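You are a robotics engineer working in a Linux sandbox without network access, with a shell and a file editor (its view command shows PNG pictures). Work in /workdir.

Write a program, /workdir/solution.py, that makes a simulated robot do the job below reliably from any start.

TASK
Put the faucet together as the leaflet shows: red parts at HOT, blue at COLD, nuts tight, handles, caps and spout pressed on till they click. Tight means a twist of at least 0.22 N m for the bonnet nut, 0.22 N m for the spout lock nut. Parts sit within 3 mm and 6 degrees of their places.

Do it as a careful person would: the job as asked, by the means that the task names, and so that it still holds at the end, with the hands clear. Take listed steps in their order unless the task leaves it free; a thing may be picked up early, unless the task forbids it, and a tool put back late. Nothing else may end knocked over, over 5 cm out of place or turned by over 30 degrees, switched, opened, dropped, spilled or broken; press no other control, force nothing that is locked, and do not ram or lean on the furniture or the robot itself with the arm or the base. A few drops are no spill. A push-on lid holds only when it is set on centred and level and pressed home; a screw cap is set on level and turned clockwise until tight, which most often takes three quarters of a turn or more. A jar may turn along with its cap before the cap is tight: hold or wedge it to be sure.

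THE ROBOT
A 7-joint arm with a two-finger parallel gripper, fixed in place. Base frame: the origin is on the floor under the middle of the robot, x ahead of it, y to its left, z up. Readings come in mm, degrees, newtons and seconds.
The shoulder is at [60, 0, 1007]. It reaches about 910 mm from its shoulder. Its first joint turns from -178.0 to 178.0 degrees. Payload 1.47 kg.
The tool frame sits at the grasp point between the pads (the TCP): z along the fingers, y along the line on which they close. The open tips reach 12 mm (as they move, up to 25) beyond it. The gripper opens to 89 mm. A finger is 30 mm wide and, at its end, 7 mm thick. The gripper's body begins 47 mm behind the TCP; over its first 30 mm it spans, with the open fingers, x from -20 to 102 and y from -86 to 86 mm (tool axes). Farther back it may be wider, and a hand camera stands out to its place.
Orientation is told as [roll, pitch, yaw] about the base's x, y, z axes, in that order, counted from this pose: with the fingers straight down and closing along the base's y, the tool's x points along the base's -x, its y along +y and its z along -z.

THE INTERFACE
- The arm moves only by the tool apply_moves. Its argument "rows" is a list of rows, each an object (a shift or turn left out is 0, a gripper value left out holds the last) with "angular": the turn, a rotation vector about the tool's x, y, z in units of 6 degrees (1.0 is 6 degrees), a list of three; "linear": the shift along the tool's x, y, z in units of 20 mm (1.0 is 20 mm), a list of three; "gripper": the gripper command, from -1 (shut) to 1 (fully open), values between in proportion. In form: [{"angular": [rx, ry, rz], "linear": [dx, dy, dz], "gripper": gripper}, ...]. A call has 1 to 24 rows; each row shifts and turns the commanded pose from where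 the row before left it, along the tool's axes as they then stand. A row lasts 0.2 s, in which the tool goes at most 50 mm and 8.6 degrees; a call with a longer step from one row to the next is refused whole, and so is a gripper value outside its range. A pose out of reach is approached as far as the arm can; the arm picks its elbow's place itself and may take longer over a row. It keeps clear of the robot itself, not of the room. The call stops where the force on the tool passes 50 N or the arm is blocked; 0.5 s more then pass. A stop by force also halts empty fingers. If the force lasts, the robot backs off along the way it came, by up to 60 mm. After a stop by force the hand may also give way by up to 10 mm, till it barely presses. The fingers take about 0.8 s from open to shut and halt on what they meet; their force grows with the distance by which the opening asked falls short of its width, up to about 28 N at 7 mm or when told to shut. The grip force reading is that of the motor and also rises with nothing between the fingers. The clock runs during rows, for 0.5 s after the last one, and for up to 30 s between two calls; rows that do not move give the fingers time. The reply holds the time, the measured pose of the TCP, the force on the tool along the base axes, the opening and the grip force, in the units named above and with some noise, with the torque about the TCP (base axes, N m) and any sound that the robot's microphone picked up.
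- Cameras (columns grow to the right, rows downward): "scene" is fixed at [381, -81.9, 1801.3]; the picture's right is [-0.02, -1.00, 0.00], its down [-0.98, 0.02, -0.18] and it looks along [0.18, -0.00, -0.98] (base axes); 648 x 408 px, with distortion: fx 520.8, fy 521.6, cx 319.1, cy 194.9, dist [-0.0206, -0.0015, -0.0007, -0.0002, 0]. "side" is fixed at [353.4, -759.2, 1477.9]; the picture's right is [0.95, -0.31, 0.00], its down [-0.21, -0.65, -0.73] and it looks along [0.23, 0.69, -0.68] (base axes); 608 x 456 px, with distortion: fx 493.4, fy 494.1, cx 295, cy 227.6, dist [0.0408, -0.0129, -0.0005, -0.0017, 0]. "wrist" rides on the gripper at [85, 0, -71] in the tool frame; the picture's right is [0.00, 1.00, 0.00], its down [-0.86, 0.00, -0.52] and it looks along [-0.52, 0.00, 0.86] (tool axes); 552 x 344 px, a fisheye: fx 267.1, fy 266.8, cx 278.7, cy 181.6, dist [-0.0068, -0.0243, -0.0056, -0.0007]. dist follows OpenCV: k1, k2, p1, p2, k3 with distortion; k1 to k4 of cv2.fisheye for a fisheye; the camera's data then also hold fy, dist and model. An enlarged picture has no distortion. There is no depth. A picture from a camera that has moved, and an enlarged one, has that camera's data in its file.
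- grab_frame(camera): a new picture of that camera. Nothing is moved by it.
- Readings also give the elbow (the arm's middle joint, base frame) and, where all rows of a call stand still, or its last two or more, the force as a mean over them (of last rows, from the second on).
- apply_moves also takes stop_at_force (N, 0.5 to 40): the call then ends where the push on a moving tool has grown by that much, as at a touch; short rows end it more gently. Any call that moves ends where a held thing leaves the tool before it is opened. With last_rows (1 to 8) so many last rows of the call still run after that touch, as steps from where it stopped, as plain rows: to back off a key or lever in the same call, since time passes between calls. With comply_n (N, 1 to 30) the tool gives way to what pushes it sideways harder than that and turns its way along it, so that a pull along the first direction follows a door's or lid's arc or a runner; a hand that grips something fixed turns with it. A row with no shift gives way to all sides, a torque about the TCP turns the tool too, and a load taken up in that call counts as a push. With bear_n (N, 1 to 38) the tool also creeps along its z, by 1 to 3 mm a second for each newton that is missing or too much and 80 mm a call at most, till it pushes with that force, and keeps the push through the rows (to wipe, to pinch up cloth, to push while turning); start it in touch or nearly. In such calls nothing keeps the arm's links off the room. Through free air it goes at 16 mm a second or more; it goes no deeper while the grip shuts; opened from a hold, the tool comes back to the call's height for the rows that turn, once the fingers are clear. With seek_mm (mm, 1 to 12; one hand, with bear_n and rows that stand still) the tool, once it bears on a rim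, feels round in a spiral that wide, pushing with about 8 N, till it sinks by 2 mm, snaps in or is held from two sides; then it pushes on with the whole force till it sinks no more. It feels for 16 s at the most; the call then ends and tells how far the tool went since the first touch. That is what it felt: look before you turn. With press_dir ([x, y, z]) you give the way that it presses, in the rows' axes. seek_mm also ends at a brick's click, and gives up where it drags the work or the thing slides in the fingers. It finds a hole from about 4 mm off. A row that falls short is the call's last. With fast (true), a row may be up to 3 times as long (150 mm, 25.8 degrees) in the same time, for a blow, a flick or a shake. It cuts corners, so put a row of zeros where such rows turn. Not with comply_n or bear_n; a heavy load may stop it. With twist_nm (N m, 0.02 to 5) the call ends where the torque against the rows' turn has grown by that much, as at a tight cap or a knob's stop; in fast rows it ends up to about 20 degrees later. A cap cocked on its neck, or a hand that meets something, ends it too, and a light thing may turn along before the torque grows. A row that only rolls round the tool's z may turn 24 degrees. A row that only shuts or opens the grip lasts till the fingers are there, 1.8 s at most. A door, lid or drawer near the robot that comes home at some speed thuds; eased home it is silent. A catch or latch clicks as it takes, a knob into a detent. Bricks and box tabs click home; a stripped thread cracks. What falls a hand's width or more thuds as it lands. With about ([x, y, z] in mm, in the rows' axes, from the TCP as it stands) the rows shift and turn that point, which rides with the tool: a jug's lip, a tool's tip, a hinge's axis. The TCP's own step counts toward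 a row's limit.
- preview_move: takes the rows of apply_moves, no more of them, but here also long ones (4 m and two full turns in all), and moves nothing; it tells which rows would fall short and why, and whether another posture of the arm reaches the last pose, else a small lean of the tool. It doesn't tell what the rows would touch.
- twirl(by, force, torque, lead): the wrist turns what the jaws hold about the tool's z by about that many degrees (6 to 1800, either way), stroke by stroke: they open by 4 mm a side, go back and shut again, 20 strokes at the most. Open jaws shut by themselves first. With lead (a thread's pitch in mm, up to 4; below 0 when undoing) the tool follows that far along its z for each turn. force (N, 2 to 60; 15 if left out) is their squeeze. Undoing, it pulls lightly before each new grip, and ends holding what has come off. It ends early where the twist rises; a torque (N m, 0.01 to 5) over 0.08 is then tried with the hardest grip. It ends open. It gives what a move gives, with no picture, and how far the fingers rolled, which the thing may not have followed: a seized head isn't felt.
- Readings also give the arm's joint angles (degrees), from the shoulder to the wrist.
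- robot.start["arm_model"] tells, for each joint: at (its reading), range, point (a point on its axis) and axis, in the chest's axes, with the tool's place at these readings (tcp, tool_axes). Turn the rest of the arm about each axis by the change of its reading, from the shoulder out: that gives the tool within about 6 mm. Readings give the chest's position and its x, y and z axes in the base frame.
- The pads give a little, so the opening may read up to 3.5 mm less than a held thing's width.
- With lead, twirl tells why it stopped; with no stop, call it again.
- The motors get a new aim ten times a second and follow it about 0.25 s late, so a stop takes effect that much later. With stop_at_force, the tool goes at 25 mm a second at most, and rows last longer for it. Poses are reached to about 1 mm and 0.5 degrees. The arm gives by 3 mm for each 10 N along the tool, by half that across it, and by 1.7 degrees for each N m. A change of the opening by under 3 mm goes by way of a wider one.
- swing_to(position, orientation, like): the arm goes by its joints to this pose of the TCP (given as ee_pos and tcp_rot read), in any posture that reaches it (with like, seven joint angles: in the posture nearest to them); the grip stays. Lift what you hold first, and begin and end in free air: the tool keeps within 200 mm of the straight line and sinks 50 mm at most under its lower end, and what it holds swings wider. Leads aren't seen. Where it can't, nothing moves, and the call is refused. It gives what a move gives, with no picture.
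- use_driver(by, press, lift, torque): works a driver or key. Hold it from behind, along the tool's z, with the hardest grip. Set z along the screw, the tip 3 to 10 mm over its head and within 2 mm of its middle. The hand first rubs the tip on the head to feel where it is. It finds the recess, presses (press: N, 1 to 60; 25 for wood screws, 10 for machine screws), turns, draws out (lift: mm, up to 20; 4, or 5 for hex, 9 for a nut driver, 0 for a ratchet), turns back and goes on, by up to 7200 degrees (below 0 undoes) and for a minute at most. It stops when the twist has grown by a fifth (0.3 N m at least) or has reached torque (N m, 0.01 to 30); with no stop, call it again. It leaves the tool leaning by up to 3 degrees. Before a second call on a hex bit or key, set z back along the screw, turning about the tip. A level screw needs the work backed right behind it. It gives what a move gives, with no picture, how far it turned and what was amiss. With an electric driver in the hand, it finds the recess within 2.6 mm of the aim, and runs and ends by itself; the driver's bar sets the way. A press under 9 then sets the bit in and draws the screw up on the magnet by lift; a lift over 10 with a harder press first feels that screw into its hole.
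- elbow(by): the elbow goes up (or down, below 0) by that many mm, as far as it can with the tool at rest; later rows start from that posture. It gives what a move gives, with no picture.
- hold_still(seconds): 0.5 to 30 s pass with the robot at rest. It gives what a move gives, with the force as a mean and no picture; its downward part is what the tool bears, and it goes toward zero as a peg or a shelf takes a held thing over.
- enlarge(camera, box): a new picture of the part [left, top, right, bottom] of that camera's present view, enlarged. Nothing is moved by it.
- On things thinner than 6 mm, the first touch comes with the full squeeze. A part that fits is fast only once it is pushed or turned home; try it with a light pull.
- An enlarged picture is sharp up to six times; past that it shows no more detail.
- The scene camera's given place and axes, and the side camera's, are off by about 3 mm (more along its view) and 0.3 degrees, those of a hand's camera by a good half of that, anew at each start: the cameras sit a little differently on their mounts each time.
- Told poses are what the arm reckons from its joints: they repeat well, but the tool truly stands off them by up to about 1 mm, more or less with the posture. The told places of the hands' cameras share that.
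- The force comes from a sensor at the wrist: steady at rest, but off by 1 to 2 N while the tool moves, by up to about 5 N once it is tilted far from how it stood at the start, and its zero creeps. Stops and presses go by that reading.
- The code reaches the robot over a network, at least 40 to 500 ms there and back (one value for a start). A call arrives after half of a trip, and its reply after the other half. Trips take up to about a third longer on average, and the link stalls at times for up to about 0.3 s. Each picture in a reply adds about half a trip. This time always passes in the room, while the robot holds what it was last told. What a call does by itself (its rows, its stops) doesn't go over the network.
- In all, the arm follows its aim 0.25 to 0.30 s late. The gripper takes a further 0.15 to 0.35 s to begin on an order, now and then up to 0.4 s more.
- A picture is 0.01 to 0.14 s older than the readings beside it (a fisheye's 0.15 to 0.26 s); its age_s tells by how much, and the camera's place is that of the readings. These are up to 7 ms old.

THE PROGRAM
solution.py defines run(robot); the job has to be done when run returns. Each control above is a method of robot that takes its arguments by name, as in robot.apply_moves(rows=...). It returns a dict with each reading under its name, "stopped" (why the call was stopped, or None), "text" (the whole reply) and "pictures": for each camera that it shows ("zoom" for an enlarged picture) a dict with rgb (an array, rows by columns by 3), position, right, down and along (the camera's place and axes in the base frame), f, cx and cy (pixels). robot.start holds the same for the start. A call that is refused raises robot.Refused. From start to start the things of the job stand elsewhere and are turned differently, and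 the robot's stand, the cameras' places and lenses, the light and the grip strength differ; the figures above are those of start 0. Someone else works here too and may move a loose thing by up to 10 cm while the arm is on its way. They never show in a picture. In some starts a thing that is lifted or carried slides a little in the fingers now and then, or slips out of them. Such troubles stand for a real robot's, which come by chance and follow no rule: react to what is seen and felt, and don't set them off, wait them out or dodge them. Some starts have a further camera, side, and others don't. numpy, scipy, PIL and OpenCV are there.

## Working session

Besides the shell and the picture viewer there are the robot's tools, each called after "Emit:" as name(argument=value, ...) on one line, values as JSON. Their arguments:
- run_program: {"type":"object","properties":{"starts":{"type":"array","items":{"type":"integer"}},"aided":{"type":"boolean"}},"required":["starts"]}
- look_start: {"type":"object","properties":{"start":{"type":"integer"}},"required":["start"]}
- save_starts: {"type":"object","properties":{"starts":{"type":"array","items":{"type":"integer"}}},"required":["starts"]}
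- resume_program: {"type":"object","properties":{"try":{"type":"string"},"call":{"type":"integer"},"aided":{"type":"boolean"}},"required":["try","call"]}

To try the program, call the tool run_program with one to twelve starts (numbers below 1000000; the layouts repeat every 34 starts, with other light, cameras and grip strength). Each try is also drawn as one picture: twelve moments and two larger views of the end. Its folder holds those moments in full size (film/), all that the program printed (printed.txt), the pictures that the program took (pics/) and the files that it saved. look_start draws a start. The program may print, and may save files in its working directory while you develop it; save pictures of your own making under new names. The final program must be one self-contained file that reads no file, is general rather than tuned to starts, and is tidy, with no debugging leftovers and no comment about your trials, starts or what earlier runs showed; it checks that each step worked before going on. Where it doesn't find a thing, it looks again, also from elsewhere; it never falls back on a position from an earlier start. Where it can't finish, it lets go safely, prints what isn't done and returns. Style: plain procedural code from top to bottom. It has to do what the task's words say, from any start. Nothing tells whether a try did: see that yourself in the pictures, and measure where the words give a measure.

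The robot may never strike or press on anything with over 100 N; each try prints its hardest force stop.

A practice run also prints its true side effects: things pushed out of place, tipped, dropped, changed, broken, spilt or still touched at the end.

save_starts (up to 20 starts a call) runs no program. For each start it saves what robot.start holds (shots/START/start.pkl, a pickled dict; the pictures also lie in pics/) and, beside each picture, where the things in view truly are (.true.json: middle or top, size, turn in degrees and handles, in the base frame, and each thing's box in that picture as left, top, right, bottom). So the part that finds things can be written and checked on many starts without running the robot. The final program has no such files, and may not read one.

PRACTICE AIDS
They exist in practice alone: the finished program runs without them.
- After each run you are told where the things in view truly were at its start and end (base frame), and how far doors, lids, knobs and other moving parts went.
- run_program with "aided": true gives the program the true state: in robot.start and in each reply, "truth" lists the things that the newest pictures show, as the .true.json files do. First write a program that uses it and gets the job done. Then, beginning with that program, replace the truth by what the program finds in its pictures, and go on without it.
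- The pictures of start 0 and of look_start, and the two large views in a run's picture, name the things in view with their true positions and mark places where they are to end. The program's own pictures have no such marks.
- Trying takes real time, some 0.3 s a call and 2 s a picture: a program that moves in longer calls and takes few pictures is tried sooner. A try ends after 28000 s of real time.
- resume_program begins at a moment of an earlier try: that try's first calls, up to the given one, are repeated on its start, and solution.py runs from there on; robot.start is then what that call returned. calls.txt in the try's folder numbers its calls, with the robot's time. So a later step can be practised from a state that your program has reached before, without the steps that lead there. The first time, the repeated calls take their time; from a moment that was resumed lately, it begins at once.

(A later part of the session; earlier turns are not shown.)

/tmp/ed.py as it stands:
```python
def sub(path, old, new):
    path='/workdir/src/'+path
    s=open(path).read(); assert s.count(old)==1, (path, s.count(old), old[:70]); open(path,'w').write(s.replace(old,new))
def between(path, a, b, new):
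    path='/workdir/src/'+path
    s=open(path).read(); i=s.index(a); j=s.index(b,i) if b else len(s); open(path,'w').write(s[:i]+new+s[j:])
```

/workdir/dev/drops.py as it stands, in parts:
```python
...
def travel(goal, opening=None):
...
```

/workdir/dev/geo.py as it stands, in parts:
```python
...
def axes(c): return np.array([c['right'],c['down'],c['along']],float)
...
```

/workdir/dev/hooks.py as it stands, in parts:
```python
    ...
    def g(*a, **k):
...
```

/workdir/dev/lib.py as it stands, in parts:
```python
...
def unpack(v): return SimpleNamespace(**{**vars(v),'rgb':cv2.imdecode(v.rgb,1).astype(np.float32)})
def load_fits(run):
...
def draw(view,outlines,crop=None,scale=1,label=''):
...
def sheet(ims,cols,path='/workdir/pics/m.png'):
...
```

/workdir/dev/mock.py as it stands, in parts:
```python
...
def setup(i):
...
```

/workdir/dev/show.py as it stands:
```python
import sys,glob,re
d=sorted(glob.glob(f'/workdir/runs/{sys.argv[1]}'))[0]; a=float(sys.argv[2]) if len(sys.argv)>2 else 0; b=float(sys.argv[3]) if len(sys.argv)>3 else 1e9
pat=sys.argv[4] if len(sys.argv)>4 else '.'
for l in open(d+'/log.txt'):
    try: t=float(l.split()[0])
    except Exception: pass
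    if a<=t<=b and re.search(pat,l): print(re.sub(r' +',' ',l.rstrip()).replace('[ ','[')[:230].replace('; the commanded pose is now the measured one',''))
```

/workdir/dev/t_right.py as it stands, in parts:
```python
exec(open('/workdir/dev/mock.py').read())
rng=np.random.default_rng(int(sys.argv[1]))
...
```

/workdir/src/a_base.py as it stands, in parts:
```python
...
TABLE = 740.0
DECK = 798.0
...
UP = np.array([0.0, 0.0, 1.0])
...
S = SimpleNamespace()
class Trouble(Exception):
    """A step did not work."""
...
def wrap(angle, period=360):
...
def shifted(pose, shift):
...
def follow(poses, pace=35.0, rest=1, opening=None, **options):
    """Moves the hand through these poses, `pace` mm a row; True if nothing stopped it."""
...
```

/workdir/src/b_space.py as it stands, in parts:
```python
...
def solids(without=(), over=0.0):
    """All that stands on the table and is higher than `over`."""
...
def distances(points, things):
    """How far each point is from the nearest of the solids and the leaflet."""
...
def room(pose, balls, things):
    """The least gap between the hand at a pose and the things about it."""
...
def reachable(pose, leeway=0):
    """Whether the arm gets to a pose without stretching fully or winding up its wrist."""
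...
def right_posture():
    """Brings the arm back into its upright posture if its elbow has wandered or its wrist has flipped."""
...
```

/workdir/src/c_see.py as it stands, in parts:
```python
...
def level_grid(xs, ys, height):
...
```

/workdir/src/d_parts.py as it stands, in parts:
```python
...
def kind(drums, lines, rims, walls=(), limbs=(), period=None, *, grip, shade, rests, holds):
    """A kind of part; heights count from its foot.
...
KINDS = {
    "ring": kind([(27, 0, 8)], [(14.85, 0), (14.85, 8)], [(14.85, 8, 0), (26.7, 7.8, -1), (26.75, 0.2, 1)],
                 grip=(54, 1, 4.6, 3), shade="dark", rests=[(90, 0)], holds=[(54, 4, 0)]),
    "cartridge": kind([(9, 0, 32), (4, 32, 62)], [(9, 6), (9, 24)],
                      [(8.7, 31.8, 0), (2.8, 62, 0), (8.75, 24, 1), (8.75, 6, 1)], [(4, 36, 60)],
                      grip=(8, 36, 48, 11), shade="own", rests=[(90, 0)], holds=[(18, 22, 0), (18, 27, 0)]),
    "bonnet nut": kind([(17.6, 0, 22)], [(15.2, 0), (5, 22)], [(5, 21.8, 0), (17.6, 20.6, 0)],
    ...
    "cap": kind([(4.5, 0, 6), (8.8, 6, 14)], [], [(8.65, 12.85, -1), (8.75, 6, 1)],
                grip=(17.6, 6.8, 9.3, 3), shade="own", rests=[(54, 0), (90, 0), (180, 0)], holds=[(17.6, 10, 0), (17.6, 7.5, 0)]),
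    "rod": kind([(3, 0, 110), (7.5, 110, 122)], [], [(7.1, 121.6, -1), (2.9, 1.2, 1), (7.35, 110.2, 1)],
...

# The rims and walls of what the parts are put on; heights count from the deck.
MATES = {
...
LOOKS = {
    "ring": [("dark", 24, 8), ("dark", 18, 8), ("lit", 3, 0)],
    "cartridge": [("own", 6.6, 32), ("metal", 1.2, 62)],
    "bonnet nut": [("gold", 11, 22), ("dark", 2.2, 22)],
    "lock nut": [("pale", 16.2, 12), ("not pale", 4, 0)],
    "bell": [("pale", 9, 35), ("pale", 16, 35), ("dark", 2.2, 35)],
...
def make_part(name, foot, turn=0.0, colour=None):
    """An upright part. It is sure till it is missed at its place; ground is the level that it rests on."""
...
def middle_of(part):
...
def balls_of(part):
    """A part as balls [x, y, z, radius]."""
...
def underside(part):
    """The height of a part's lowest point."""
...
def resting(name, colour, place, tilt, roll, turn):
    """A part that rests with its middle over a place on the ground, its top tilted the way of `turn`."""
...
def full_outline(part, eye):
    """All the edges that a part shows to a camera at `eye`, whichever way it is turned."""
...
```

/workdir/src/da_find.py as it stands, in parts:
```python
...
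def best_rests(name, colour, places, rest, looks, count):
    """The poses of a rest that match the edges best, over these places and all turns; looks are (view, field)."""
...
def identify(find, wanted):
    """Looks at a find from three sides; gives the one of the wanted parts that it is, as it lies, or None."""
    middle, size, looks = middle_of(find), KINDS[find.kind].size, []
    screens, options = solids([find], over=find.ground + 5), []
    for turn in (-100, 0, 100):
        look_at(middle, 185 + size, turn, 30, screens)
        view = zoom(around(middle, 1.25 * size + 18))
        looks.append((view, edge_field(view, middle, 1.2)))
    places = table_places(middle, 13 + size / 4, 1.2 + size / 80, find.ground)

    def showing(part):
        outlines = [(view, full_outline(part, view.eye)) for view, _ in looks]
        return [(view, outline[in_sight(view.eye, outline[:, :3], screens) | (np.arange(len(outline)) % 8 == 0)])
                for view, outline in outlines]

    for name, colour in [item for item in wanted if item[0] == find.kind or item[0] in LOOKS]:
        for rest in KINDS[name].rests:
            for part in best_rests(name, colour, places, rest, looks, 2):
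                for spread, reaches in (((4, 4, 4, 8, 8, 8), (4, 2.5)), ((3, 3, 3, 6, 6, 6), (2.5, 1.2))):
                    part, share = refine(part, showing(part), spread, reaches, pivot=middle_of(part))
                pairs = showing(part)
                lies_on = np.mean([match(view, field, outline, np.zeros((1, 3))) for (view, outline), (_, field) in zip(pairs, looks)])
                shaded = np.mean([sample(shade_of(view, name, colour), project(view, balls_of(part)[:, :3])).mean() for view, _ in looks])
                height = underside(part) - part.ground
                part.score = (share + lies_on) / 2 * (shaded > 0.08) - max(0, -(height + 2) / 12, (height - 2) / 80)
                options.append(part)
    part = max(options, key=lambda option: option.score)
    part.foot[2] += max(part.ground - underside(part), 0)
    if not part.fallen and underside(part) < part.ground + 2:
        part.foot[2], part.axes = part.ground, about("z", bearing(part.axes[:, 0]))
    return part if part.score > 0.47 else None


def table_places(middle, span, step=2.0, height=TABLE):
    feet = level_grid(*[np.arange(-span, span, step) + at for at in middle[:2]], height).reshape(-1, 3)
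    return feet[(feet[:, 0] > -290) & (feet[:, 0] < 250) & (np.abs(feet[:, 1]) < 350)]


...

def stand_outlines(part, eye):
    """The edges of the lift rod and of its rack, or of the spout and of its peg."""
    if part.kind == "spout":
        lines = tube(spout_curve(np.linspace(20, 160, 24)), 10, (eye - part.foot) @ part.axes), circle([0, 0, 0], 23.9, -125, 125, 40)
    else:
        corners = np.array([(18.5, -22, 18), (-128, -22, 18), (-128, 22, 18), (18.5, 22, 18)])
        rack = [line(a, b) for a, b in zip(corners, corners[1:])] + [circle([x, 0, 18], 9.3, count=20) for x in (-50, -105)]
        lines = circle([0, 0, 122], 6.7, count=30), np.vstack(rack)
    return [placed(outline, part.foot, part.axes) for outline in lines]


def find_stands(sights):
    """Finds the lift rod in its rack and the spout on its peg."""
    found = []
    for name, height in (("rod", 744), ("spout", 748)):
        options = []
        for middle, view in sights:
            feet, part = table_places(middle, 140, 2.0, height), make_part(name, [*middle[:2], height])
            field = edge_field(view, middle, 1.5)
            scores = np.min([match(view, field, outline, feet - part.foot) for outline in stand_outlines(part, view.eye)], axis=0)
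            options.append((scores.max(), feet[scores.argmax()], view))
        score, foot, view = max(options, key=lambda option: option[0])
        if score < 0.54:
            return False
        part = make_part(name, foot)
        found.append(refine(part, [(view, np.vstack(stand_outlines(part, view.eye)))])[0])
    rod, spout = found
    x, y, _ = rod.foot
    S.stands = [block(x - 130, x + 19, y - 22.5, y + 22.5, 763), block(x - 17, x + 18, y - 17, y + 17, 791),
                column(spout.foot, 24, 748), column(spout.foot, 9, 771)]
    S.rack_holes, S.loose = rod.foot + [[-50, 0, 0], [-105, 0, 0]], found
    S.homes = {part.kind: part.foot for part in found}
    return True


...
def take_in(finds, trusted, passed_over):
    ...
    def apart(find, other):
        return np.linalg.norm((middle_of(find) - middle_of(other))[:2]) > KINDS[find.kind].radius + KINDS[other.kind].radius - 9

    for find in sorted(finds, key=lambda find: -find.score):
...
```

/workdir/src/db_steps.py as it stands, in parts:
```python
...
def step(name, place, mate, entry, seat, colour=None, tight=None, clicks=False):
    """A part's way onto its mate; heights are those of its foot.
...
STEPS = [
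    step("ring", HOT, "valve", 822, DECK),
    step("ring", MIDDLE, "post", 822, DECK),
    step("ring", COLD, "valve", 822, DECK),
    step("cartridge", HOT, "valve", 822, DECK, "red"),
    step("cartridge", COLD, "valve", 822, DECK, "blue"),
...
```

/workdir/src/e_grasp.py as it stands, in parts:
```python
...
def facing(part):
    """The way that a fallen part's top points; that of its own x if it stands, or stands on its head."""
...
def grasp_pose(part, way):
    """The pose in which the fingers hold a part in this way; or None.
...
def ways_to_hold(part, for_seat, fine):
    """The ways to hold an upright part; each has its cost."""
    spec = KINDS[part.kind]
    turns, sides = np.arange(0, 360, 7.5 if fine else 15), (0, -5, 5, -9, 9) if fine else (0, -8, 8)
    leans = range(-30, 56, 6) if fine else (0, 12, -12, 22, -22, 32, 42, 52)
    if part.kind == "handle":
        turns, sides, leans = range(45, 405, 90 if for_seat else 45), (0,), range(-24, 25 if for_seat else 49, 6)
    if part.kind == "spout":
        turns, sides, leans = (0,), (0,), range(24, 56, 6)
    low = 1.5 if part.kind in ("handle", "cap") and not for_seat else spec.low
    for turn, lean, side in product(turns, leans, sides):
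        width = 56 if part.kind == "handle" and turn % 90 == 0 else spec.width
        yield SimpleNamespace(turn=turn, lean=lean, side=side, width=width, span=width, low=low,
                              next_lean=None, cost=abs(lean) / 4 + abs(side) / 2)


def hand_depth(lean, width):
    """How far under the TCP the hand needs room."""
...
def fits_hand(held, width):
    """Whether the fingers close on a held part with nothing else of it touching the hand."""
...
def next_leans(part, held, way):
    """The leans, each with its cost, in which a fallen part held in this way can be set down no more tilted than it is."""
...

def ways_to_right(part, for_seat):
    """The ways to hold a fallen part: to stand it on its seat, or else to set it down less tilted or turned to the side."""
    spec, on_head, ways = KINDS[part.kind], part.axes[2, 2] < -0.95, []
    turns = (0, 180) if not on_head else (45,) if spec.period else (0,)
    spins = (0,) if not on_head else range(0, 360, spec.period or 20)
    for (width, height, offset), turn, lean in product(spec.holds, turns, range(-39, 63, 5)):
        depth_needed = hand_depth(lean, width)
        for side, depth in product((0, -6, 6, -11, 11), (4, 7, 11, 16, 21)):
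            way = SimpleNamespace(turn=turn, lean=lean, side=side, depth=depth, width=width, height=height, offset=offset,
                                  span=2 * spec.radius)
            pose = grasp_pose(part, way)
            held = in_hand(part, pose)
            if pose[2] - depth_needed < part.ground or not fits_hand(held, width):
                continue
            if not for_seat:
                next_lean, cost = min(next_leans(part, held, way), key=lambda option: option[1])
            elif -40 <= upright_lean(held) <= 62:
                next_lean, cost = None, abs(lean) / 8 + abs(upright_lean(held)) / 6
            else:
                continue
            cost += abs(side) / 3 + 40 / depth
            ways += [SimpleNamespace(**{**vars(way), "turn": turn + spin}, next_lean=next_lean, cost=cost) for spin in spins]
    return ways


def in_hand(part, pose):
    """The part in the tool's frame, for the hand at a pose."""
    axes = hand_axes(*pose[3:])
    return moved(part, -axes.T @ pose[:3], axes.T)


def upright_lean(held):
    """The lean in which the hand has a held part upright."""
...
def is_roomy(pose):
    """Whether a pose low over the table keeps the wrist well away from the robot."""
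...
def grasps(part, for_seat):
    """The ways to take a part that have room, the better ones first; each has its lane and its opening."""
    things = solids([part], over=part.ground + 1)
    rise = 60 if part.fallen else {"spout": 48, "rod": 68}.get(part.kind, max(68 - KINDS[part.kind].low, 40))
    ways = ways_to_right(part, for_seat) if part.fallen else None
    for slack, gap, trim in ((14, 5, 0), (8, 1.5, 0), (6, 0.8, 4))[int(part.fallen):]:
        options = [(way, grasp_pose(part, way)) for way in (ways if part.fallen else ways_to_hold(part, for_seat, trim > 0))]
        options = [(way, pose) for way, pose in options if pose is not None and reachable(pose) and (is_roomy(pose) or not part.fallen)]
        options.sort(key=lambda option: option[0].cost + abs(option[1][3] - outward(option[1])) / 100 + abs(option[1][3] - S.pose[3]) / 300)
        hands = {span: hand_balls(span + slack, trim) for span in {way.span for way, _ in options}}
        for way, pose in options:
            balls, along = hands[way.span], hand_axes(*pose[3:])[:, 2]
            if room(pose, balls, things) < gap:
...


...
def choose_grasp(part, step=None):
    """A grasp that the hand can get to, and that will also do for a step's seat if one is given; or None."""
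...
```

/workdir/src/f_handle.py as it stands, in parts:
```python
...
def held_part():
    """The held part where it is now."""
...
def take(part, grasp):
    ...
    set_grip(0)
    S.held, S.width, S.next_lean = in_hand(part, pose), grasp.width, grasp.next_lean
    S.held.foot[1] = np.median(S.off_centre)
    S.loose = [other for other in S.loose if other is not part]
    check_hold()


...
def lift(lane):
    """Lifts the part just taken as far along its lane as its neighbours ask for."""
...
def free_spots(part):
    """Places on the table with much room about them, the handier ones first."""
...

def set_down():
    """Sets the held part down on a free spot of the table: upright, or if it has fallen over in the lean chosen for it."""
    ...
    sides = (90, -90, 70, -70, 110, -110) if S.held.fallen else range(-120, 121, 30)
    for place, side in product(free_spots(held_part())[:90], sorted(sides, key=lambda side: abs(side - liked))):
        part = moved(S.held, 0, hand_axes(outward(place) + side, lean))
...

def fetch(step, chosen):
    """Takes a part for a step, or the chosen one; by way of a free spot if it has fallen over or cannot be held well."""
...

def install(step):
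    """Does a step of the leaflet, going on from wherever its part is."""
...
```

View /workdir/pics/m.png

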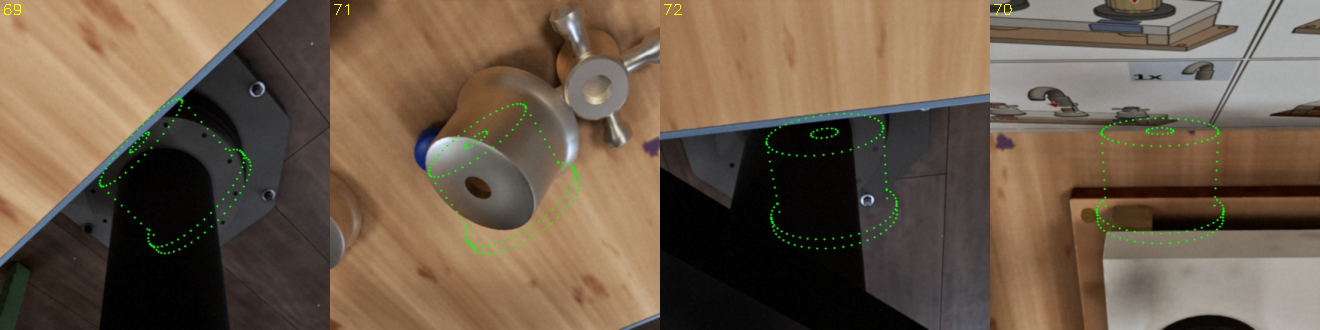

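```bash
cd /workdir; for r in 15 10 16 8; do echo "== $r"; python3 dev/show.py 035_start$r 0 1e9 '^ *[0-9]+ deck' | head -1; grep -n "DROP\|identify\|!!\|survey \[" runs/035_start$r/log.txt | grep -B5 -m1 "no room" | tail -6 | cut -c1-520; done
```

```text
== 15
38:   155  DROP cartridge [-27.8 162.1 773.3] lean 55.0
39:   159  !! install Trouble the arm was stopped on its way | pose [-72.4 173.8 817.9 -13.8  54.8] open 0.0
46:   213   identify 19 red cartridge mid [-80.1 106.5 771. ] tilt 0 facing 0 under 740.0 score 0.57 -> None 10s
49:   234   identify 20 red cartridge mid [-81.4 138.9 749. ] tilt 90 facing 0 under 740.0 score 0.93 -> red cartridge mid [-86.1 134.6 749.2] tilt 90 facing -178 under 740.0 score 0.68 11s
51:   234  survey [('rod', [60, 250, 744], 0.6), ('spout', [56, -250, 748], 0.6), ('collar', [-19, 187, 740], 0.98), ('lock nut', [-139, 47, 740], 0.97), ('bell', [-192, -178, 740], 0.96), ('cap', [-94, -81, 740], 0.95), ('bell', [-146, 280, 740], 0.94), ('bonnet nut', [-156, 115, 740], 0.94), ('cap', [-77, 120, 740], 0.93), ('bonnet nut', [-200, -91, 740], 0.92), ('cartridge', [-55, 34, 740], 0.85), ('handle', [-103, -200, 740], 0.82), ('handle', [-115, 195, 740], 0.81), ('cartridge', [-55, 136, 749], 0.68)] missi
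53:   234  !! install Trouble there is no room to take the cartridge | pose [-80.6 151.2 885.7  89.9 -11.9] open 88.4
== 10
175:  1118  survey [('rod', [59, 250, 744], 0.6), ('spout', [56, -250, 748], 0.6), ('cap', [-91, -121, 740], 0.96), ('cap', [-130, 82, 740], 0.96), ('handle', [-161, -206, 740], 0.58)] missing []
190:  1165  DROP cap [-80.5  64.4 807.7] lean 54.0
191:  1169  !! install Trouble the arm was stopped on its way | pose [-105.5   70.5  826.3  -13.8   54.3] open 0.0
198:  1221   identify 78 red cap mid [-64.4  55.3 747. ] tilt 0 facing 0 under 740.0 score 0.90 -> red cap mid [-64.5  57.8 748.1] tilt 45 facing -86 under 740.0 score 0.78 9s
201:  1221  survey [('rod', [59, 250, 744], 0.6), ('spout', [56, -250, 748], 0.6), ('cap', [-91, -121, 740], 0.96), ('cap', [-65, 63, 743], 0.78)] missing []
203:  1221  !! install Trouble there is no room to take the cap | pose [-81.2  35.7 863.6  46.8  -0.1] open 88.7
== 16
231:  1346  survey [('rod', [61, 250, 744], 0.6), ('spout', [55, -250, 748], 0.6), ('cap', [-106, -107, 740], 0.97), ('cap', [-94, 95, 740], 0.93), ('handle', [-147, -120, 740], 0.55)] missing []
248:  1397  DROP cap [-23.  106.5 891.1] lean 40.0
250:  1401  !! install Trouble the arm was stopped on its way | pose [-41.5 115.6 916.2 -29.9  40.1] open 0.0
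255:  1445   identify 92 red cap mid [ 54.9 208.6 747. ] tilt 0 facing 0 under 740.0 score 0.93 -> red cap mid [ 54.8 208.  747. ] tilt 0 facing -1 under 740.0 score 0.62 8s
258:  1445  survey [('rod', [61, 250, 744], 0.6), ('spout', [55, -250, 748], 0.6), ('cap', [-106, -107, 740], 0.97), ('cap', [55, 208, 740], 0.62)] missing []
260:  1445  !! install Trouble there is no room to take the cap | pose [-11.9 289.2 805.5 -49.6  48. ] open 88.9
== 8
256:  1301  DROP spout [  55.  -249.9  794.2] lean 30.0
257:  1305  !! install Trouble the arm was stopped on its way | pose [  34.  -250.5  917.6   -1.4   30. ] open 0.0
262:  1370   identify 105  spout mid [-275.2    2.7  753.9] tilt 92 facing 0 under 740.0 score 0.98 -> None 16s
264:  1387   identify 106  spout mid [  43.  -304.5  753.9] tilt 92 facing 0 under 740.0 score 0.98 ->  spout mid [  49.3 -276.7  754.8] tilt 91 facing -162 under 740.0 score 0.49 16s
266:  1387  survey [('spout', [123, -300, 755], 0.49)] missing []
270:  1400  !! install Trouble there is no room to take the spout | pose [-180.3    0.  1069.9  -15.8    0.2] open 88.8
```

```bash
cd /workdir; cp -r src /tmp/src_bak_036; cat > /tmp/e1.py <<'EOF'
exec(open('/tmp/ed.py').read())
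sub('d_parts.py','holds=[(18, 22, 0), (18, 27, 0)]','holds=[(18, 22, 0), (18, 27, 0), (8, 50, 0)]')
sub('da_find.py','return feet[(feet[:, 0] > -290) & (feet[:, 0] < 250) & (np.abs(feet[:, 1]) < 350)]',
 'return feet[(feet[:, 0] > -250) & (feet[:, 0] < 250) & (np.abs(feet[:, 1]) < 330)]')
# propped rests
between('da_find.py','''    for name, colour in [item for item in wanted if item[0] == find.kind''','''                for spread, reaches in''','''    for name, colour in [item for item in wanted if item[0] == find.kind or item[0] in LOOKS]:
        for rest, raised in [(rest, 0) for rest in KINDS[name].rests] + PROPPED * (name in LOOKS):
            for part in best_rests(name, colour, places + raised * UP, rest, looks, 2):
                part.ground = find.ground
''')
sub('d_parts.py','''# The rims and walls of what''','''# The rests, each with its height, of a part that has come down on another one.
PROPPED = [((24, 0), 0), ((0, 0), 11)]

# The rims and walls of what''')
sub('da_find.py','''        return np.linalg.norm((middle_of(find) - middle_of(other))[:2]) > KINDS[find.kind].radius + KINDS[other.kind].radius - 9
''','''        least = max(KINDS[find.kind].radius + KINDS[other.kind].radius - (9 if trusted else 20), 8)
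        return np.linalg.norm((middle_of(find) - middle_of(other))[:2]) > least
''')
between('e_grasp.py','def ways_to_right(','def in_hand(','''def pinches(part, turns, leans, sides, depths):
    """The ways in which the fingers get round a fallen part and stay over the ground, each with the part as it is held."""
    for (width, height, offset), turn, lean in product(KINDS[part.kind].holds, turns, leans):
        depth_needed = hand_depth(lean, width)
        for side, depth in product(sides, depths):
            way = SimpleNamespace(turn=turn, lean=lean, side=side, depth=depth, width=width, height=height, offset=offset,
                                  next_lean=lean, askew=False, cost=abs(side) / 3 + 40 / depth)
            pose = grasp_pose(part, way)
            if pose[2] - depth_needed > part.ground:
                held = in_hand(part, pose)
                x, y, _, radius = balls_of(held).T
                way.span = round(max(width, 2 * (np.abs(y) + radius)[np.abs(x) < 17 + radius].max(initial=0)))
                yield way, held


def ways_to_right(part, for_seat):
    """The ways to hold a fallen part: to stand it on its seat, or else to set it down less tilted or turned to the side."""
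    period, on_head, ways = KINDS[part.kind].period, part.axes[2, 2] < -0.95, []
    turns = (0, 180) if not on_head else (45,) if period else (0,)
    for way, held in pinches(part, turns, range(-39, 63, 5), (0, -6, 6, -11, 11), (4, 7, 11, 16, 21)):
        if fits_hand(held, way.width) and (-40 <= upright_lean(held) <= 62 or not for_seat):
            if for_seat:
                way.next_lean, cost = None, abs(way.lean) / 8 + abs(upright_lean(held)) / 6
            else:
                way.next_lean, cost = min(next_leans(part, held, way), key=lambda option: option[1])
            ways += [SimpleNamespace(**{**vars(way), "turn": way.turn + spin, "cost": way.cost + cost})
                     for spin in (range(0, 360, period or 20) if on_head else (0,))]
    return ways


def ways_to_shift(part):
    """The ways to hold a fallen part askew, which only do to move it to where there is more room."""
    ways = []
    for way, held in pinches(part, range(0, 360, 15), range(-30, 61, 10), (0, -9, 9), (4, 8, 14)):
        if way.span < 72 and fits_hand(held, way.span):
            way.askew, way.cost = True, way.cost + abs(way.lean) / 8 + (way.span - way.width) / 2 + abs(wrap(way.turn, 180)) / 10
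            ways.append(way)
    return ways


''')
sub('e_grasp.py','next_lean=None, cost=abs(lean) / 4','next_lean=None, askew=False, cost=abs(lean) / 4')
between('e_grasp.py','''    ways = ways_to_right(part, for_seat) if part.fallen else None''','''        options.sort(''','''    roomy, tight, tightest = (14, 5, 0), (8, 1.5, 0), (6, 0.8, 4)
    if not part.fallen:
        rounds = [(ways_to_hold(part, for_seat, margins is tightest), margins) for margins in (roomy, tight, tightest)]
    else:
        ways = ways_to_right(part, for_seat)
        rounds = [(ways, tight), (ways, tightest)] + ([] if for_seat else [(ways_to_shift(part), tightest)])
    for ways, (slack, gap, trim) in rounds:
        options = [(way, grasp_pose(part, way)) for way in ways]
        options = [(way, pose) for way, pose in options if pose is not None and reachable(pose) and (is_roomy(pose) or not part.fallen)]
''')
between('e_grasp.py','''    ways = []
    for way, held in pinches(part, range(0, 360, 15)''','def in_hand(','''    for way, held in pinches(part, range(0, 360, 15), range(-30, 61, 10), (0, -9, 9), (4, 8, 14)):
        if way.span < 72 and fits_hand(held, way.span):
            way.askew, way.cost = True, way.cost + abs(way.lean) / 8 + (way.span - way.width) / 2 + abs(wrap(way.turn, 180)) / 10
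            yield way


''')
sub('f_handle.py','''    S.held, S.width, S.next_lean = in_hand(part, pose), grasp.width, grasp.next_lean
''','''    S.held, S.next_lean = in_hand(part, pose), grasp.next_lean
    S.width = max(S.opening, 6) if grasp.askew else grasp.width
''')
between('f_handle.py','def fetch(','def install(','''def make_room(part, shifted_already):
    """Moves the nearest loose part that can be taken away from beside a part; False if there is none."""
    for other in sorted(S.loose, key=lambda other: np.linalg.norm(middle_of(other) - middle_of(part))):
        if other is not part and other.kind in LOOKS and np.linalg.norm(middle_of(other) - middle_of(part)) < 110:
            grasp = choose_grasp(other)
            if grasp:
                take(other, grasp)
                lift(grasp.lane)
                look_anew(set_down(away_from=part))
                return True
    return False


def fetch(step, chosen):
    """Takes a part for a step, or the chosen one; by way of a free spot if it has fallen over or cannot be held well."""
    for _ in range(8):
        right_posture()
        options = [part for part in S.loose if (part.kind, part.colour) == (step.kind, step.colour)]
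        options = [chosen] if chosen else sorted(options, key=lambda part: np.linalg.norm(part.foot[:2] - step.place))
        if not options:
            raise Trouble(f"the {step.kind} was not found")
        for aim, part in product((step, None), options):
            grasp = choose_grasp(part, aim)
            if grasp:
                take(part, grasp)
                lift(grasp.lane)
                if aim:
                    return
                chosen = look_anew(set_down())
                break
        else:
            if not make_room(options[0]):
                break
    raise Trouble(f"there is no room to take the {step.kind}")


''')
sub('f_handle.py','def make_room(part, shifted_already):','def make_room(part):')
sub('f_handle.py','def set_down():','def set_down(away_from=None):')
sub('f_handle.py','''    for place, side in product(free_spots(held_part())[:90], sorted(''','''    spots = [spot for spot in free_spots(held_part()) if away_from is None or np.linalg.norm(spot - middle_of(away_from)) > 115]
    for place, side in product(spots[:90], sorted(''')
EOF
python3 /tmp/e1.py; sed -i 's/_wrap(.set_down., after=lambda r, m:/_wrap("set_down", after=lambda r, m, **k:/' dev/hooks.py
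cat > dev/t_crowd.py <<'EOF'
exec(open('/workdir/dev/mock.py').read())
rng=np.random.default_rng(int(sys.argv[1]))
tilt=lambda p: np.degrees(np.arccos(np.clip(p.axes[2,2],-1,1)))
out=[]
def look_closely(part): pass
def check_hold(): pass
def look_anew(q):
    name=q.kind
    r=min(KINDS[name].rests,key=lambda r:abs(r[0]-tilt(q)-(-15 if name=='handle' and tilt(q)>5 else 0))+1e-3*abs(r[1]-rest[1]))
    p=resting(name,q.colour,np.r_[middle_of(q)[:2],740],*r,facing(q)); S.loose[-1]=p; out.append(f'->{r[0]}'); return p
_take=take
def take(p,g):
    out.append(f'[{p.kind[:4]}{" ASKEW" if g.askew else ""} t{g.turn:.0f} L{g.lean} w{g.width}/{g.span}]')
    travel(shifted(g.pose,g.lane),g.opening); follow([g.pose],opening=g.width); S.held,S.width,S.next_lean=in_hand(p,g.pose),g.width,g.next_lean
    S.loose=[q for q in S.loose if q is not p]; S.no_load=S.force
for n in range(int(sys.argv[2])):
    names=sys.argv[3:] or ['cartridge','cartridge','bonnet nut','lock nut','bell','collar','handle','cap','cap','rod']
    name=names[rng.integers(len(names))]; rest=(KINDS[name].rests)[rng.integers(len(KINDS[name].rests))] if rng.random()<0.3 and name in LOOKS else KINDS[name].rests[1]
    i=int(rng.integers(20)); m=setup(i); k=[s.kind for s in STEPS].index(name); st=STEPS[k]
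    S.fitted=[make_part(s.kind,[*s.place,s.end]) for s in STEPS[:k]]
    for s in STEPS[:k+1]:
        p=next((p for p in S.loose if p.kind==s.kind and p.colour==s.colour),None); S.loose=[q for q in S.loose if q is not p]
    S.loose=[q for q in S.loose if not (q.kind==name and q.colour==st.colour)]
    while True:
        p=resting(name,st.colour,np.array([rng.uniform(-220,20),rng.uniform(-290,290),740]),*rest,rng.uniform(0,360)); b=balls_of(p)
        if 0.3<(distances(b[:,:3],solids())-b[:,3]).min()<12: break
    S.loose.append(p); out[:]=[f'{i} {name} {rest[0]} at {middle_of(p)[:2].round()} f {facing(p):.0f}:']; t=time.time()
    try: fetch(st,None); out.append('OK')
    except Trouble as e: out.append(f'FAIL {e}')
    print(*out,'%.0fs'%(time.time()-t),flush=True)
EOF
nproc; for s in 1 2 3 4; do (OMP_NUM_THREADS=1 timeout 500 python3 dev/t_crowd.py $s 12 > /tmp/c$s.txt 2>&1 &) ; done; sleep 240; cat /tmp/c[1-4].txt | cut -c1-200
```

```text
2
10 bell 97 at [   0. -267.] f -170: [bell t180 L61 w44.5/52] ->0 [bell t165 L0 w44.5/44.5] OK 7s
9 cap 54 at [-56. 167.] f 69: [cap ASKEW t30 L0 w17.6/18] ->54 [cap t180 L51 w17.6/18] ->0 [cap t240 L0 w17.6/17.6] OK 7s
7 handle 55 at [-67. 177.] f -13: [hand t0 L-24 w44/45] ->0 [hand t135 L0 w43.2/43.2] OK 4s
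9 cartridge 0 at [ -54. -186.] f 143: [cart t195 L12 w8/8] OK 0s
11 collar 0 at [-145. -108.] f -152: [coll t120 L0 w44.5/44.5] OK 0s
17 bell 97 at [-149.  201.] f 45: [bell t180 L61 w52/52] ->0 [bell t285 L0 w44.5/44.5] OK 7s
13 cap 54 at [-54.  12.] f 111: FAIL there is no room to take the cap 4s
13 cartridge 90 at [-172.  283.] f -87: [cart t0 L-14 w18/18] ->0 [cart t60 L0 w8/8] OK 3s
17 rod 87.6 at [-90. 159.] f -169: [rod t180 L1 w15/15] ->87.6 [rod t180 L61 w15/15] OK 2s
11 handle 55 at [-127.  -93.] f -45: [hand t0 L-34 w44/45] ->0 [hand t315 L0 w43.2/43.2] OK 4s
12 cartridge 90 at [-209. -250.] f 29: [cart t0 L-39 w8/17] ->0 [cart t75 L0 w8/8] OK 3s
11 cartridge 90 at [-26. 192.] f 64: [cart t0 L-29 w18/18] ->0 [cart t195 L0 w8/8] OK 3s
8 cap 54 at [-62.  36.] f 54: [cap ASKEW t315 L0 w17.6/18] ->54 [cap t0 L1 w17.6/18] ->0 [cap t255 L0 w17.6/17.6] OK 6s
13 cap 54 at [-56. -63.] f 67: [cap t135 L0 w17.6/17.6] ->0 FAIL there is no room to take the cap 10s
11 handle 55 at [-65. -54.] f -174: [hand t180 L26 w44/45] ->0 [hand t45 L0 w43.2/43.2] OK 4s
9 collar 102 at [-128.  275.] f -147: [coll t180 L61 w52/52] ->0 [coll t120 L-12 w44.5/44.5] OK 5s
15 cap 54 at [-71. -66.] f 161: [cap t180 L26 w17.6/18] ->0 [cap t120 L0 w17.6/17.6] OK 2s
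17 bell 97 at [-79.  73.] f -111: [bell t0 L-24 w44.5/44] ->0 [bell t90 L0 w44.5/44.5] OK 7s
14 cap 54 at [-57.  -4.] f -31: [cap ASKEW t30 L0 w17.6/18] ->54 [cap t180 L51 w17.6/18] ->0 [cap t315 L0 w17.6/17.6] OK 6s
8 bonnet nut 90 at [-135. -180.] f 171: [bonn t180 L41 w35/35] ->0 [bonn t90 L0 w35/35] OK 4s
15 cap 180 at [ 11. 283.] f -92: [cap t180 L1 w17.6/18] ->90 [cap t180 L61 w17.6/18] ->0 [cap t270 L0 w17.6/17.6] OK 2s
11 cap 54 at [ -65. -163.] f -22: [cap t0 L-4 w17.6/18] ->0 [cap t285 L0 w17.6/17.6] OK 1s
19 handle 55 at [-119. -135.] f -96: [hand t0 L-34 w44/45] ->0 [hand t135 L0 w43.2/43.2] OK 2s
5 bonnet nut 180 at [-177. -116.] f -160: [bonn t100 L61 w35/35] ->90 [bonn t180 L51 w35/35] ->0 [bonn t180 L0 w35/35] OK 2s
3 cap 0 at [ -53. -120.] f 1: [cap t188 L-18 w17.6/17.6] ->0 [cap t300 L0 w17.6/17.6] OK 5s
18 cap 54 at [ -69. -117.] f -93: [cap ASKEW t60 L0 w17.6/18] ->54 [cap t0 L1 w17.6/18] ->0 [cap t135 L0 w17.6/17.6] OK 6s
13 bonnet nut 90 at [-179.  269.] f -135: [bonn t0 L-29 w35/35] ->0 [bonn t105 L0 w35/35] OK 3s
10 bonnet nut 90 at [-59.  98.] f -172: [bonn t180 L51 w35/35] ->0 [bonn t315 L0 w35/35] OK 3s
13 rod 87.6 at [-89.  36.] f -120: [rod t180 L61 w15/15] OK 1s
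10 cartridge 90 at [-134.  127.] f 28: [cart t0 L-39 w18/18] ->0 [cart t135 L0 w8/8] OK 2s
18 handle 55 at [-103.   93.] f -101: [hand t180 L31 w44/45] ->0 [hand t315 L0 w43.2/43.2] OK 4s
16 cap 90 at [-53.   7.] f 121: FAIL there is no room to take the cap 4s
8 bell 97 at [-156. -175.] f -144: [bell t180 L61 w44.5/52] ->0 [bell t0 L0 w44.5/44.5] OK 7s
9 cap 54 at [-26. 175.] f -32: [cap ASKEW t120 L0 w17.6/18] ->54 [cap t180 L51 w17.6/18] ->0 [cap t345 L0 w17.6/17.6] OK 7s
9 cartridge 90 at [-169.  213.] f 178: [cart t180 L51 w18/18] ->0 [cart t345 L0 w8/8] OK 2s
13 rod 87.6 at [-75. 134.] f 107: [rod t180 L61 w15/15] OK 0s
18 cap 54 at [  14. -243.] f -141: [cap ASKEW t120 L60 w17.6/18] ->54 [cap t180 L51 w17.6/18] ->0 [cap t0 L0 w17.6/17.6] OK 6s
7 bonnet nut 90 at [ -60. -213.] f 179: [bonn t180 L51 w35/35] ->0 [bonn t345 L0 w35/35] OK 3s
9 bell 97 at [-136.  274.] f 155: [bell t180 L61 w44.5/52] ->0 [bell t180 L0 w44.5/44.5] OK 7s
9 handle 55 at [-201.  167.] f -136: [hand t180 L31 w44/45] ->0 [hand t45 L0 w43.2/43.2] OK 4s
4 lock nut 90 at [-68.  40.] f -138: [lock t0 L-29 w35/35] ->0 [lock t15 L0 w35/35] OK 2s
18 cartridge 0 at [-60.  -7.] f -180: [cart t180 L0 w8/8] OK 0s
0 cartridge 90 at [-97. -70.] f -94: [cart t0 L-29 w18/18] ->0 [cart t270 L0 w8/8] OK 3s
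16 rod 87.6 at [-68. 157.] f 22: [rod ASKEW t45 L0 w15/19] ->87.6 [rod t180 L61 w15/15] OK 4s
7 bonnet nut 90 at [-164.   21.] f -61: [bonn t0 L-14 w35/35] ->0 [bonn t75 L0 w35/35] OK 4s
1 cartridge 90 at [-128.  249.] f -82: [cart t180 L61 w18/18] ->0 [cart t270 L0 w8/8] OK 2s
8 cap 54 at [-56. 132.] f 1: FAIL there is no room to take the cap 4s
4 cap 90 at [-130. -103.] f 129: [cap ASKEW t285 L0 w17.6/18] ->90 [cap t0 L-14 w17.6/18] ->0 [cap t285 L0 w17.6/17.6] OK 6s
```

```bash
cd /workdir; sed -i 's/range(-30, 61, 10), (0, -9, 9), (4, 8, 14))/range(-30, 61, 10), (0, -8, 8, -13, 13), (3, 7, 14))/' src/e_grasp.py
cat > dev/t_ident.py <<'EOF'
exec(open('/workdir/dev/lib.py').read())
import time
S.loose,S.fitted,S.stands=[],[],[]
def desc(p): return p and f"{p.colour or ''} {p.kind} mid {middle_of(p)} tilt {np.degrees(np.arccos(np.clip(p.axes[2,2],-1,1))):.0f} facing {facing(p):.0f} under {underside(p):.1f} score {p.score:.2f}"
ims=[]
for arg in sys.argv[1:]:
    run,ns=arg.split(':'); F=load_fits(run)
    for n in ([int(x) for x in ns.split(',')] if ns else [n for n in F if F[n]['who']=='identify' and F[n]['seen']]):
        f=F[n]; vs=[unpack(v) for v in f['views']]; it=iter(vs)
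        look_at=lambda *a,**k:None; zoom=lambda *a:next(it); around=lambda *a:None; solids=lambda *a,**k:f['screens']
        t=time.time(); p=identify(f['part'],f['wanted'])
        print(run,n,'was',desc(f['seen']),'| now',desc(p),'%.0fs'%(time.time()-t),flush=True)
        ims.append(draw(vs[1],[full_outline(p,vs[1].eye)] if p else [],scale=330/vs[1].rgb.shape[1],label=f'{run} {n}'))
sheet(ims,4)
EOF
OMP_NUM_THREADS=1 python3 dev/t_ident.py 035_start11:71,69,70 035_start10: 035_start15:19,20 035_start16: 2>&1 | cut -c1-260
```

```text
035_start11 71 was None | now  bell mid [-117.86 -137.99  768.17] tilt 30 facing 86 under 740.0 score 0.78 5s
<string>:894: RuntimeWarning: Mean of empty slice.
numpy/_core/_methods.py:136: RuntimeWarning: invalid value encountered in divide
  ret = um.true_divide(
Traceback (most recent call last):
  File "/workdir/dev/t_ident.py", line 11, in <module>
    t=time.time(); p=identify(f['part'],f['wanted'])
                     ~~~~~~~~^^^^^^^^^^^^^^^^^^^^^^^
  File "<string>", line 960, in identify
  File "<string>", line 898, in best_rests
  File "<string>", line 528, in match
  File "<string>", line 391, in sample
cv2.error: OpenCV(4.12.0) /io/opencv/modules/imgproc/src/imgwarp.cpp:1703: error: (-215:Assertion failed) !_map1.empty() in function 'remap'
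```

```bash
cd /workdir; cat > /tmp/e2.py <<'EOF'
exec(open('/tmp/ed.py').read())
between('da_find.py','def table_places(','def stand_outlines(','''def places_about(middle, span, step=2.0, height=TABLE):
    return level_grid(*[np.arange(-span, span, step) + at for at in middle[:2]], height).reshape(-1, 3)


def free_places(middle, span):
    """Places about a middle at which no known thing stands: on the table, on the deck and in the rack."""
    on_deck = level_grid(np.arange(-42, 55, 2.0), np.arange(-142, 143, 2.0), DECK).reshape(-1, 3)
    feet = np.vstack([places_about(middle, span), on_deck])
    feet = feet[(feet[:, 0] > -250) & (np.abs(feet[:, 1]) < 330)]
    feet = np.vstack([feet[distances(feet + 6 * UP, solids()) > 5], S.rack_holes])
    return feet[np.abs(feet - middle)[:, :2].max(axis=1) < span]


''')
sub('da_find.py','places = table_places(middle, 13','places = places_about(middle, 13')
sub('da_find.py','table_places(middle, 140','places_about(middle, 140')
EOF
python3 /tmp/e2.py; grep -n table_places src/*.py dev/*.py | cut -c1-100; OMP_NUM_THREADS=1 python3 dev/t_ident.py 035_start11:69,70 035_start10: 035_start15:19,20 035_start16: 035_start9: 2>&1 | cut -c1-260
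```

```text
035_start11 69 was None | now None 5s
035_start11 70 was None | now None 5s
035_start10 31 was  bonnet nut mid [-145.06 -129.36  751.  ] tilt 0 facing 3 under 740.0 score 0.87 | now  bonnet nut mid [-144.65 -129.6   751.  ] tilt 0 facing 2 under 740.0 score 0.86 3s
035_start10 56 was  collar mid [-72.12 -45.66 751.  ] tilt 0 facing 2 under 740.0 score 0.81 | now  collar mid [-72.21 -45.71 751.  ] tilt 0 facing 2 under 740.0 score 0.82 4s
035_start10 69 was  handle mid [-160.05 -207.14  753.  ] tilt 0 facing 90 under 740.0 score 0.58 | now  handle mid [-160.79 -206.53  753.  ] tilt 0 facing 0 under 740.0 score 0.59 6s
035_start10 78 was red cap mid [-64.49  57.8  748.12] tilt 45 facing -86 under 740.0 score 0.78 | now red cap mid [-64.51  57.8  748.13] tilt 45 facing -85 under 740.0 score 0.77 3s
035_start15 19 was None | now None 3s
035_start15 20 was red cartridge mid [-86.08 134.61 749.19] tilt 90 facing -178 under 740.0 score 0.68 | now red cartridge mid [-86.07 134.62 749.2 ] tilt 90 facing -178 under 740.0 score 0.68 4s
035_start16 19 was red cartridge mid [-115.35  134.5   749.01] tilt 90 facing -174 under 740.0 score 0.66 | now red cartridge mid [-114.97  134.67  749.  ] tilt 90 facing -174 under 740.0 score 0.66 4s
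035_start16 21 was red cartridge mid [-165.15  161.05  771.  ] tilt 0 facing -32 under 740.0 score 0.79 | now red cartridge mid [-164.93  160.52  771.  ] tilt 0 facing -31 under 740.0 score 0.80 4s
035_start16 42 was  lock nut mid [-77.9   31.39 746.  ] tilt 0 facing -4 under 740.0 score 0.87 | now  lock nut mid [-77.95  31.14 746.  ] tilt 0 facing -4 under 740.0 score 0.87 3s
035_start16 59 was  bell mid [-137.03 -128.37  757.5 ] tilt 0 facing -5 under 740.0 score 0.68 | now  bell mid [-137.25 -128.8   757.5 ] tilt 0 facing -5 under 740.0 score 0.69 5s
035_start16 72 was  handle mid [-62.87 115.06 757.13] tilt 54 facing -160 under 740.0 score 0.56 | now  handle mid [-62.69 115.18 757.07] tilt 54 facing -161 under 740.0 score 0.56 6s
035_start16 78 was  handle mid [-144.05  171.72  753.  ] tilt 0 facing 34 under 740.0 score 0.55 | now  handle mid [-143.9   170.15  753.  ] tilt 0 facing 36 under 740.0 score 0.55 6s
035_start16 83 was  handle mid [-145.25 -119.29  753.  ] tilt 0 facing 26 under 740.0 score 0.55 | now  handle mid [-146.64 -119.56  753.  ] tilt 0 facing 26 under 740.0 score 0.56 6s
035_start16 92 was red cap mid [ 54.85 208.03 747.  ] tilt 0 facing -1 under 740.0 score 0.62 | now red cap mid [ 53.64 208.26 747.88] tilt 14 facing 34 under 740.0 score 0.65 3s
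035_start9 23 was  lock nut mid [-168.99   49.19  746.  ] tilt 0 facing -1 under 740.0 score 0.88 | now  lock nut mid [-169.56   49.12  746.  ] tilt 0 facing -1 under 740.0 score 0.88 6s
035_start9 24 was blue cartridge mid [-95.85  36.76 749.  ] tilt 90 facing 166 under 740.0 score 0.74 | now blue cartridge mid [-94.89  35.98 749.  ] tilt 90 facing 166 under 740.0 score 0.74 4s
035_start9 26 was blue cartridge mid [-143.48 -259.25  771.  ] tilt 0 facing -26 under 740.0 score 0.82 | now blue cartridge mid [-143.44 -259.15  771.  ] tilt 0 facing -26 under 740.0 score 0.82 4s
035_start9 39 was  bonnet nut mid [-135.24 -104.7   751.  ] tilt 0 facing -0 under 740.0 score 0.87 | now  bonnet nut mid [-135.27 -104.4   751.  ] tilt 0 facing 0 under 740.0 score 0.87 3s
```

```bash
cd /workdir; cat > /tmp/e3.py <<'EOF'
exec(open('/tmp/ed.py').read())
sub('d_parts.py','rests=[(54, 0), (90, 0), (180, 0)]','rests=[(46, 0), (90, 0), (180, 0)]')
sub('da_find.py','''                options.append(part)
    part = max(options, key=lambda option: option.score)
''','''                part.score -= 0.06 * ((rest, raised) in PROPPED)
                options.append(part)
    part = max(options, key=lambda option: option.score)
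    part.fallen = part.axes[2, 2] < 0.985
''')
EOF
python3 /tmp/e3.py; python3 dev/show.py 035_start13 1300 1e9 '.' | grep -v "fit " | sed -n '/DROP spout/,$p' | head -40 | cut -c1-250
```

```text
 1304 DROP spout [-73.5 -158.3 750.8] lean 24.0
 1307 !! install Trouble the arm was stopped on its way | pose [-89.7 -159.1 869.9 0.1 23.9] open 0.0
 1352 finds [('spout', [-274, 7, 754], 92, 0.98), ('spout', [-129, -126, 754], 92, 0.97), ('spout', [-141, -118, 754], 92, 0.97), ('spout', [-124, -130, 754], 92, 0.97), ('spout', [-275, 157, 754], 92, 0.96), ('spout', [71, -86, 7
 1369 identify 110 spout mid [-274.1 6.6 753.9] tilt 92 facing 0 under 740.0 score 0.98 -> None 16s
 1369 TRUE base ring [1.2 -1.1 802. ] tilt 0
 1392 identify 111 spout mid [-129.2 -125.8 753.9] tilt 92 facing 0 under 740.0 score 0.97 -> spout mid [-144.1 -145. 754.5] tilt 94 facing 117 under 740.0 score 0.58 18s
 1392 TRUE base ring [0.8 -102.2 802. ] tilt 0
 1392 survey [('spout', [-76, -181, 760], 0.58)] missing []
 1392 == STEP spout on the middle post real 827 calls 484
 1392 pick spout [-76.2 -180.6 760.1] pose [-96.7 -141.4 768.5 -63.4 61. ] side -11 slack 8 spout mid [-144.1 -145. 754.5] tilt 94 facing 117 under 740.0 score 0.58 depth 21 hold (28, 46, 0) next None
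 1413 picked open 28.0 grip 22.4 held [14.1 -0.8 42.2] j [96.1, 81.1, -61.6, 114.8, 153.2, -0.8, -59.2]
 1425 ~ ['heard: thud'] F [-0.9 -0.1 -0.5] open 0.0 pose [-1.9 -12. 902.4 -88.5 -32.9]
 1426 settle miss [0.2 0.1 -0.2 -0.1 0. ] pose [-0.7 -10.8 902.6 -88.4 -32.9]
 1428 !! lower Trouble the spout is not in the fingers | pose [-0.4 -11.3 884.7 -88.5 -32.8] open 0.0
 1568 END real 1256 calls 510 fitted 16
```

```bash
cd /workdir; python3 dev/show.py 035_start14 0 1e9 '.' | sed -n '/DROP spout/,$p' | grep -v "settle\|ease\| ~ \|finds" | head -46 | cut -c1-230
```

```text
 1633 DROP spout [-74.3 -115.8 751.9] lean 24.0
 1638 !! install Trouble the arm was stopped on its way | pose [-91.7 -116.7 871.4 -0.2 24. ] open 0.0
 1647 fit 103 seen_on_mate spout at [0.1 0.2 860.4] d [0.1 0.2 0.4] rot [0. 0. 0.4] share 0.46 n 138
 1653 fit 104 seen_on_mate spout at [-0.3 0.9 836.7] d [-0.3 0.9 0.7] rot [0. 0. 1.4] share 0.34 n 142
 1657 fit 105 seen_on_mate spout at [-0.2 -0.2 829.5] d [-0.2 -0.2 -0.5] rot [0. 0. -0.] share 0.50 n 124
 1716 identify 106 spout mid [-274.5 16.7 753.9] tilt 92 facing 0 under 740.0 score 0.97 -> None 17s
 1716 TRUE low spout collar [1.2 -0.5 817. ] tilt 0
 1744 identify 107 spout mid [-110.3 -161. 753.9] tilt 92 facing 0 under 740.0 score 0.97 -> spout mid [-88.7 -132.6 754.5] tilt 93 facing -149 under 740.1 score 0.54 20s
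 1744 TRUE tall trim bell [0.8 -102.3 823. ] tilt 0
 1744 survey [('spout', [-12, -138, 757], 0.54)] missing []
 1744 == STEP spout on the middle post real 949 calls 483
 1744 pick spout [-12.1 -138.3 757.4] pose [-62.3 -169.3 769. 31.4 61. ] side -6 slack 8 spout mid [-88.7 -132.6 754.5] tilt 93 facing -149 under 740.1 score 0.54 depth 7 hold (28, 46, 0) next None
 1757 fit 108 look_closely spout at [-12.2 -139. 757.4] d [-0.1 -0.7 0. ] rot [-0. 0. -0.4] share 0.42 n 99
 1761 !! take Trouble something is in the way of the spout | pose [-61.3 -169.8 792. 31.3 61.2] open 36.3
 1802 identify 109 spout mid [-105.2 -161.8 753.9] tilt 92 facing 0 under 740.0 score 0.97 -> spout mid [-87.8 -132.9 754.9] tilt 92 facing -149 under 740.0 score 0.54 15s
 1802 TRUE tall trim bell [0.8 -102.3 823. ] tilt 0
 1802 survey [('spout', [-11, -139, 756], 0.54)] missing []
 1802 == STEP spout on the middle post real 983 calls 496
 1802 pick spout [-11.2 -139.1 756.5] pose [-61.5 -169.7 768.7 31. 61. ] side -6 slack 8 spout mid [-87.8 -132.9 754.9] tilt 92 facing -149 under 740.0 score 0.54 depth 7 hold (28, 46, 0) next None
 1815 fit 110 look_closely spout at [-16.4 -139. 756.5] d [-0.2 0.1 0. ] rot [-0. -0. 0.3] share 0.43 n 98
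 1819 !! take Trouble something is in the way of the spout | pose [-66. -170.5 792.3 31.3 60.8] open 36.1
 1830 swing from [-80.9, -31.3, 74.6, 104.0, 30.1, 85.4, -23.7]
 1834 swung True [25.6, -13.0, 1.2, 113.7, 0.2, 79.5, -5.7]
 1868 identify 111 spout mid [-104.6 -161.9 753.9] tilt 92 facing 0 under 740.0 score 0.97 -> spout mid [-90.5 -130.3 754.4] tilt 94 facing -141 under 740.0 score 0.53 15s
 1868 TRUE tall trim bell [0.8 -102.3 823. ] tilt 0
 1868 survey [('spout', [-14, -126, 759], 0.53)] missing []
 1868 == STEP spout on the middle post real 1019 calls 511
 1868 pick spout [-13.9 -125.6 758.8] pose [-56.7 -160.8 767.7 39.2 61. ] side -6 slack 8 spout mid [-90.5 -130.3 754.4] tilt 94 facing -141 under 740.0 score 0.53 depth 11 hold (28, 46, 0) next None
 1880 fit 112 look_closely spout at [-17. -124.5 758.8] d [-0.1 0.1 0. ] rot [0. 0. -0.1] share 0.36 n 91
 1880 !! take Trouble the spout is not where it was | pose [-57. -160.5 827.6 39.3 60.9] open 36.1
 1922 identify 113 spout mid [-106.3 -161.3 753.9] tilt 92 facing 0 under 740.0 score 0.97 -> spout mid [-89.3 -132.5 753.5] tilt 93 facing -149 under 740.0 score 0.54 16s
 1922 TRUE tall trim bell [0.8 -102.3 823. ] tilt 0
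 1922 survey [('spout', [-13, -139, 757], 0.54)] missing []
 1922 == STEP spout on the middle post real 1053 calls 523
 1922 pick spout [-12.7 -138.9 756.7] pose [-63.2 -169.4 768.7 30.9 61. ] side -6 slack 8 spout mid [-89.3 -132.5 753.5] tilt 93 facing -149 under 740.0 score 0.54 depth 7 hold (28, 46, 0) next None
 1936 fit 114 look_closely spout at [-12.7 -137.7 756.7] d [0.1 0.2 0. ] rot [-0. -0. 0.] share 0.44 n 99
 1940 !! take Trouble something is in the way of the spout | pose [-62.5 -167. 792.9 31.3 61.2] open 35.6
 1951 swing from [-78.5, -25.5, 75.8, 104.1, 24.8, 83.3, -19.6]
 1954 swung True [25.7, -13.4, 1.0, 114.2, 0.3, 79.0, -6.1]
 1988 identify 115 spout mid [-104.5 -161.5 753.9] tilt 92 facing 0 under 740.0 score 0.97 -> spout mid [-88.4 -138.8 754. ] tilt 94 facing -174 under 740.0 score 0.55 16s
 1988 TRUE tall trim bell [0.8 -102.3 823. ] tilt 0
 1988 survey [('spout', [-21, -176, 759], 0.55)] missing []
 1988 == STEP spout on the middle post real 1091 calls 538
 1988 pick spout [-21.5 -176.3 758.5] pose [-65.4 -181.5 767.3 6.5 61. ] side -11 slack 8 spout mid [-88.4 -138.8 754. ] tilt 94 facing -174 under 740.0 score 0.55 depth 21 hold (28, 46, 0) next None
 2002 fit 116 look_closely spout at [-23.7 -175.1 758.5] d [-0.2 0.1 0. ] rot [0. 0. 0.7] share 0.65 n 105
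 2012 picked open 27.9 grip 27.9 held [13.5 -0.3 43.5] j [-22.4, 38.8, 27.0, 117.0, 107.1, 33.8, -157.3]
```

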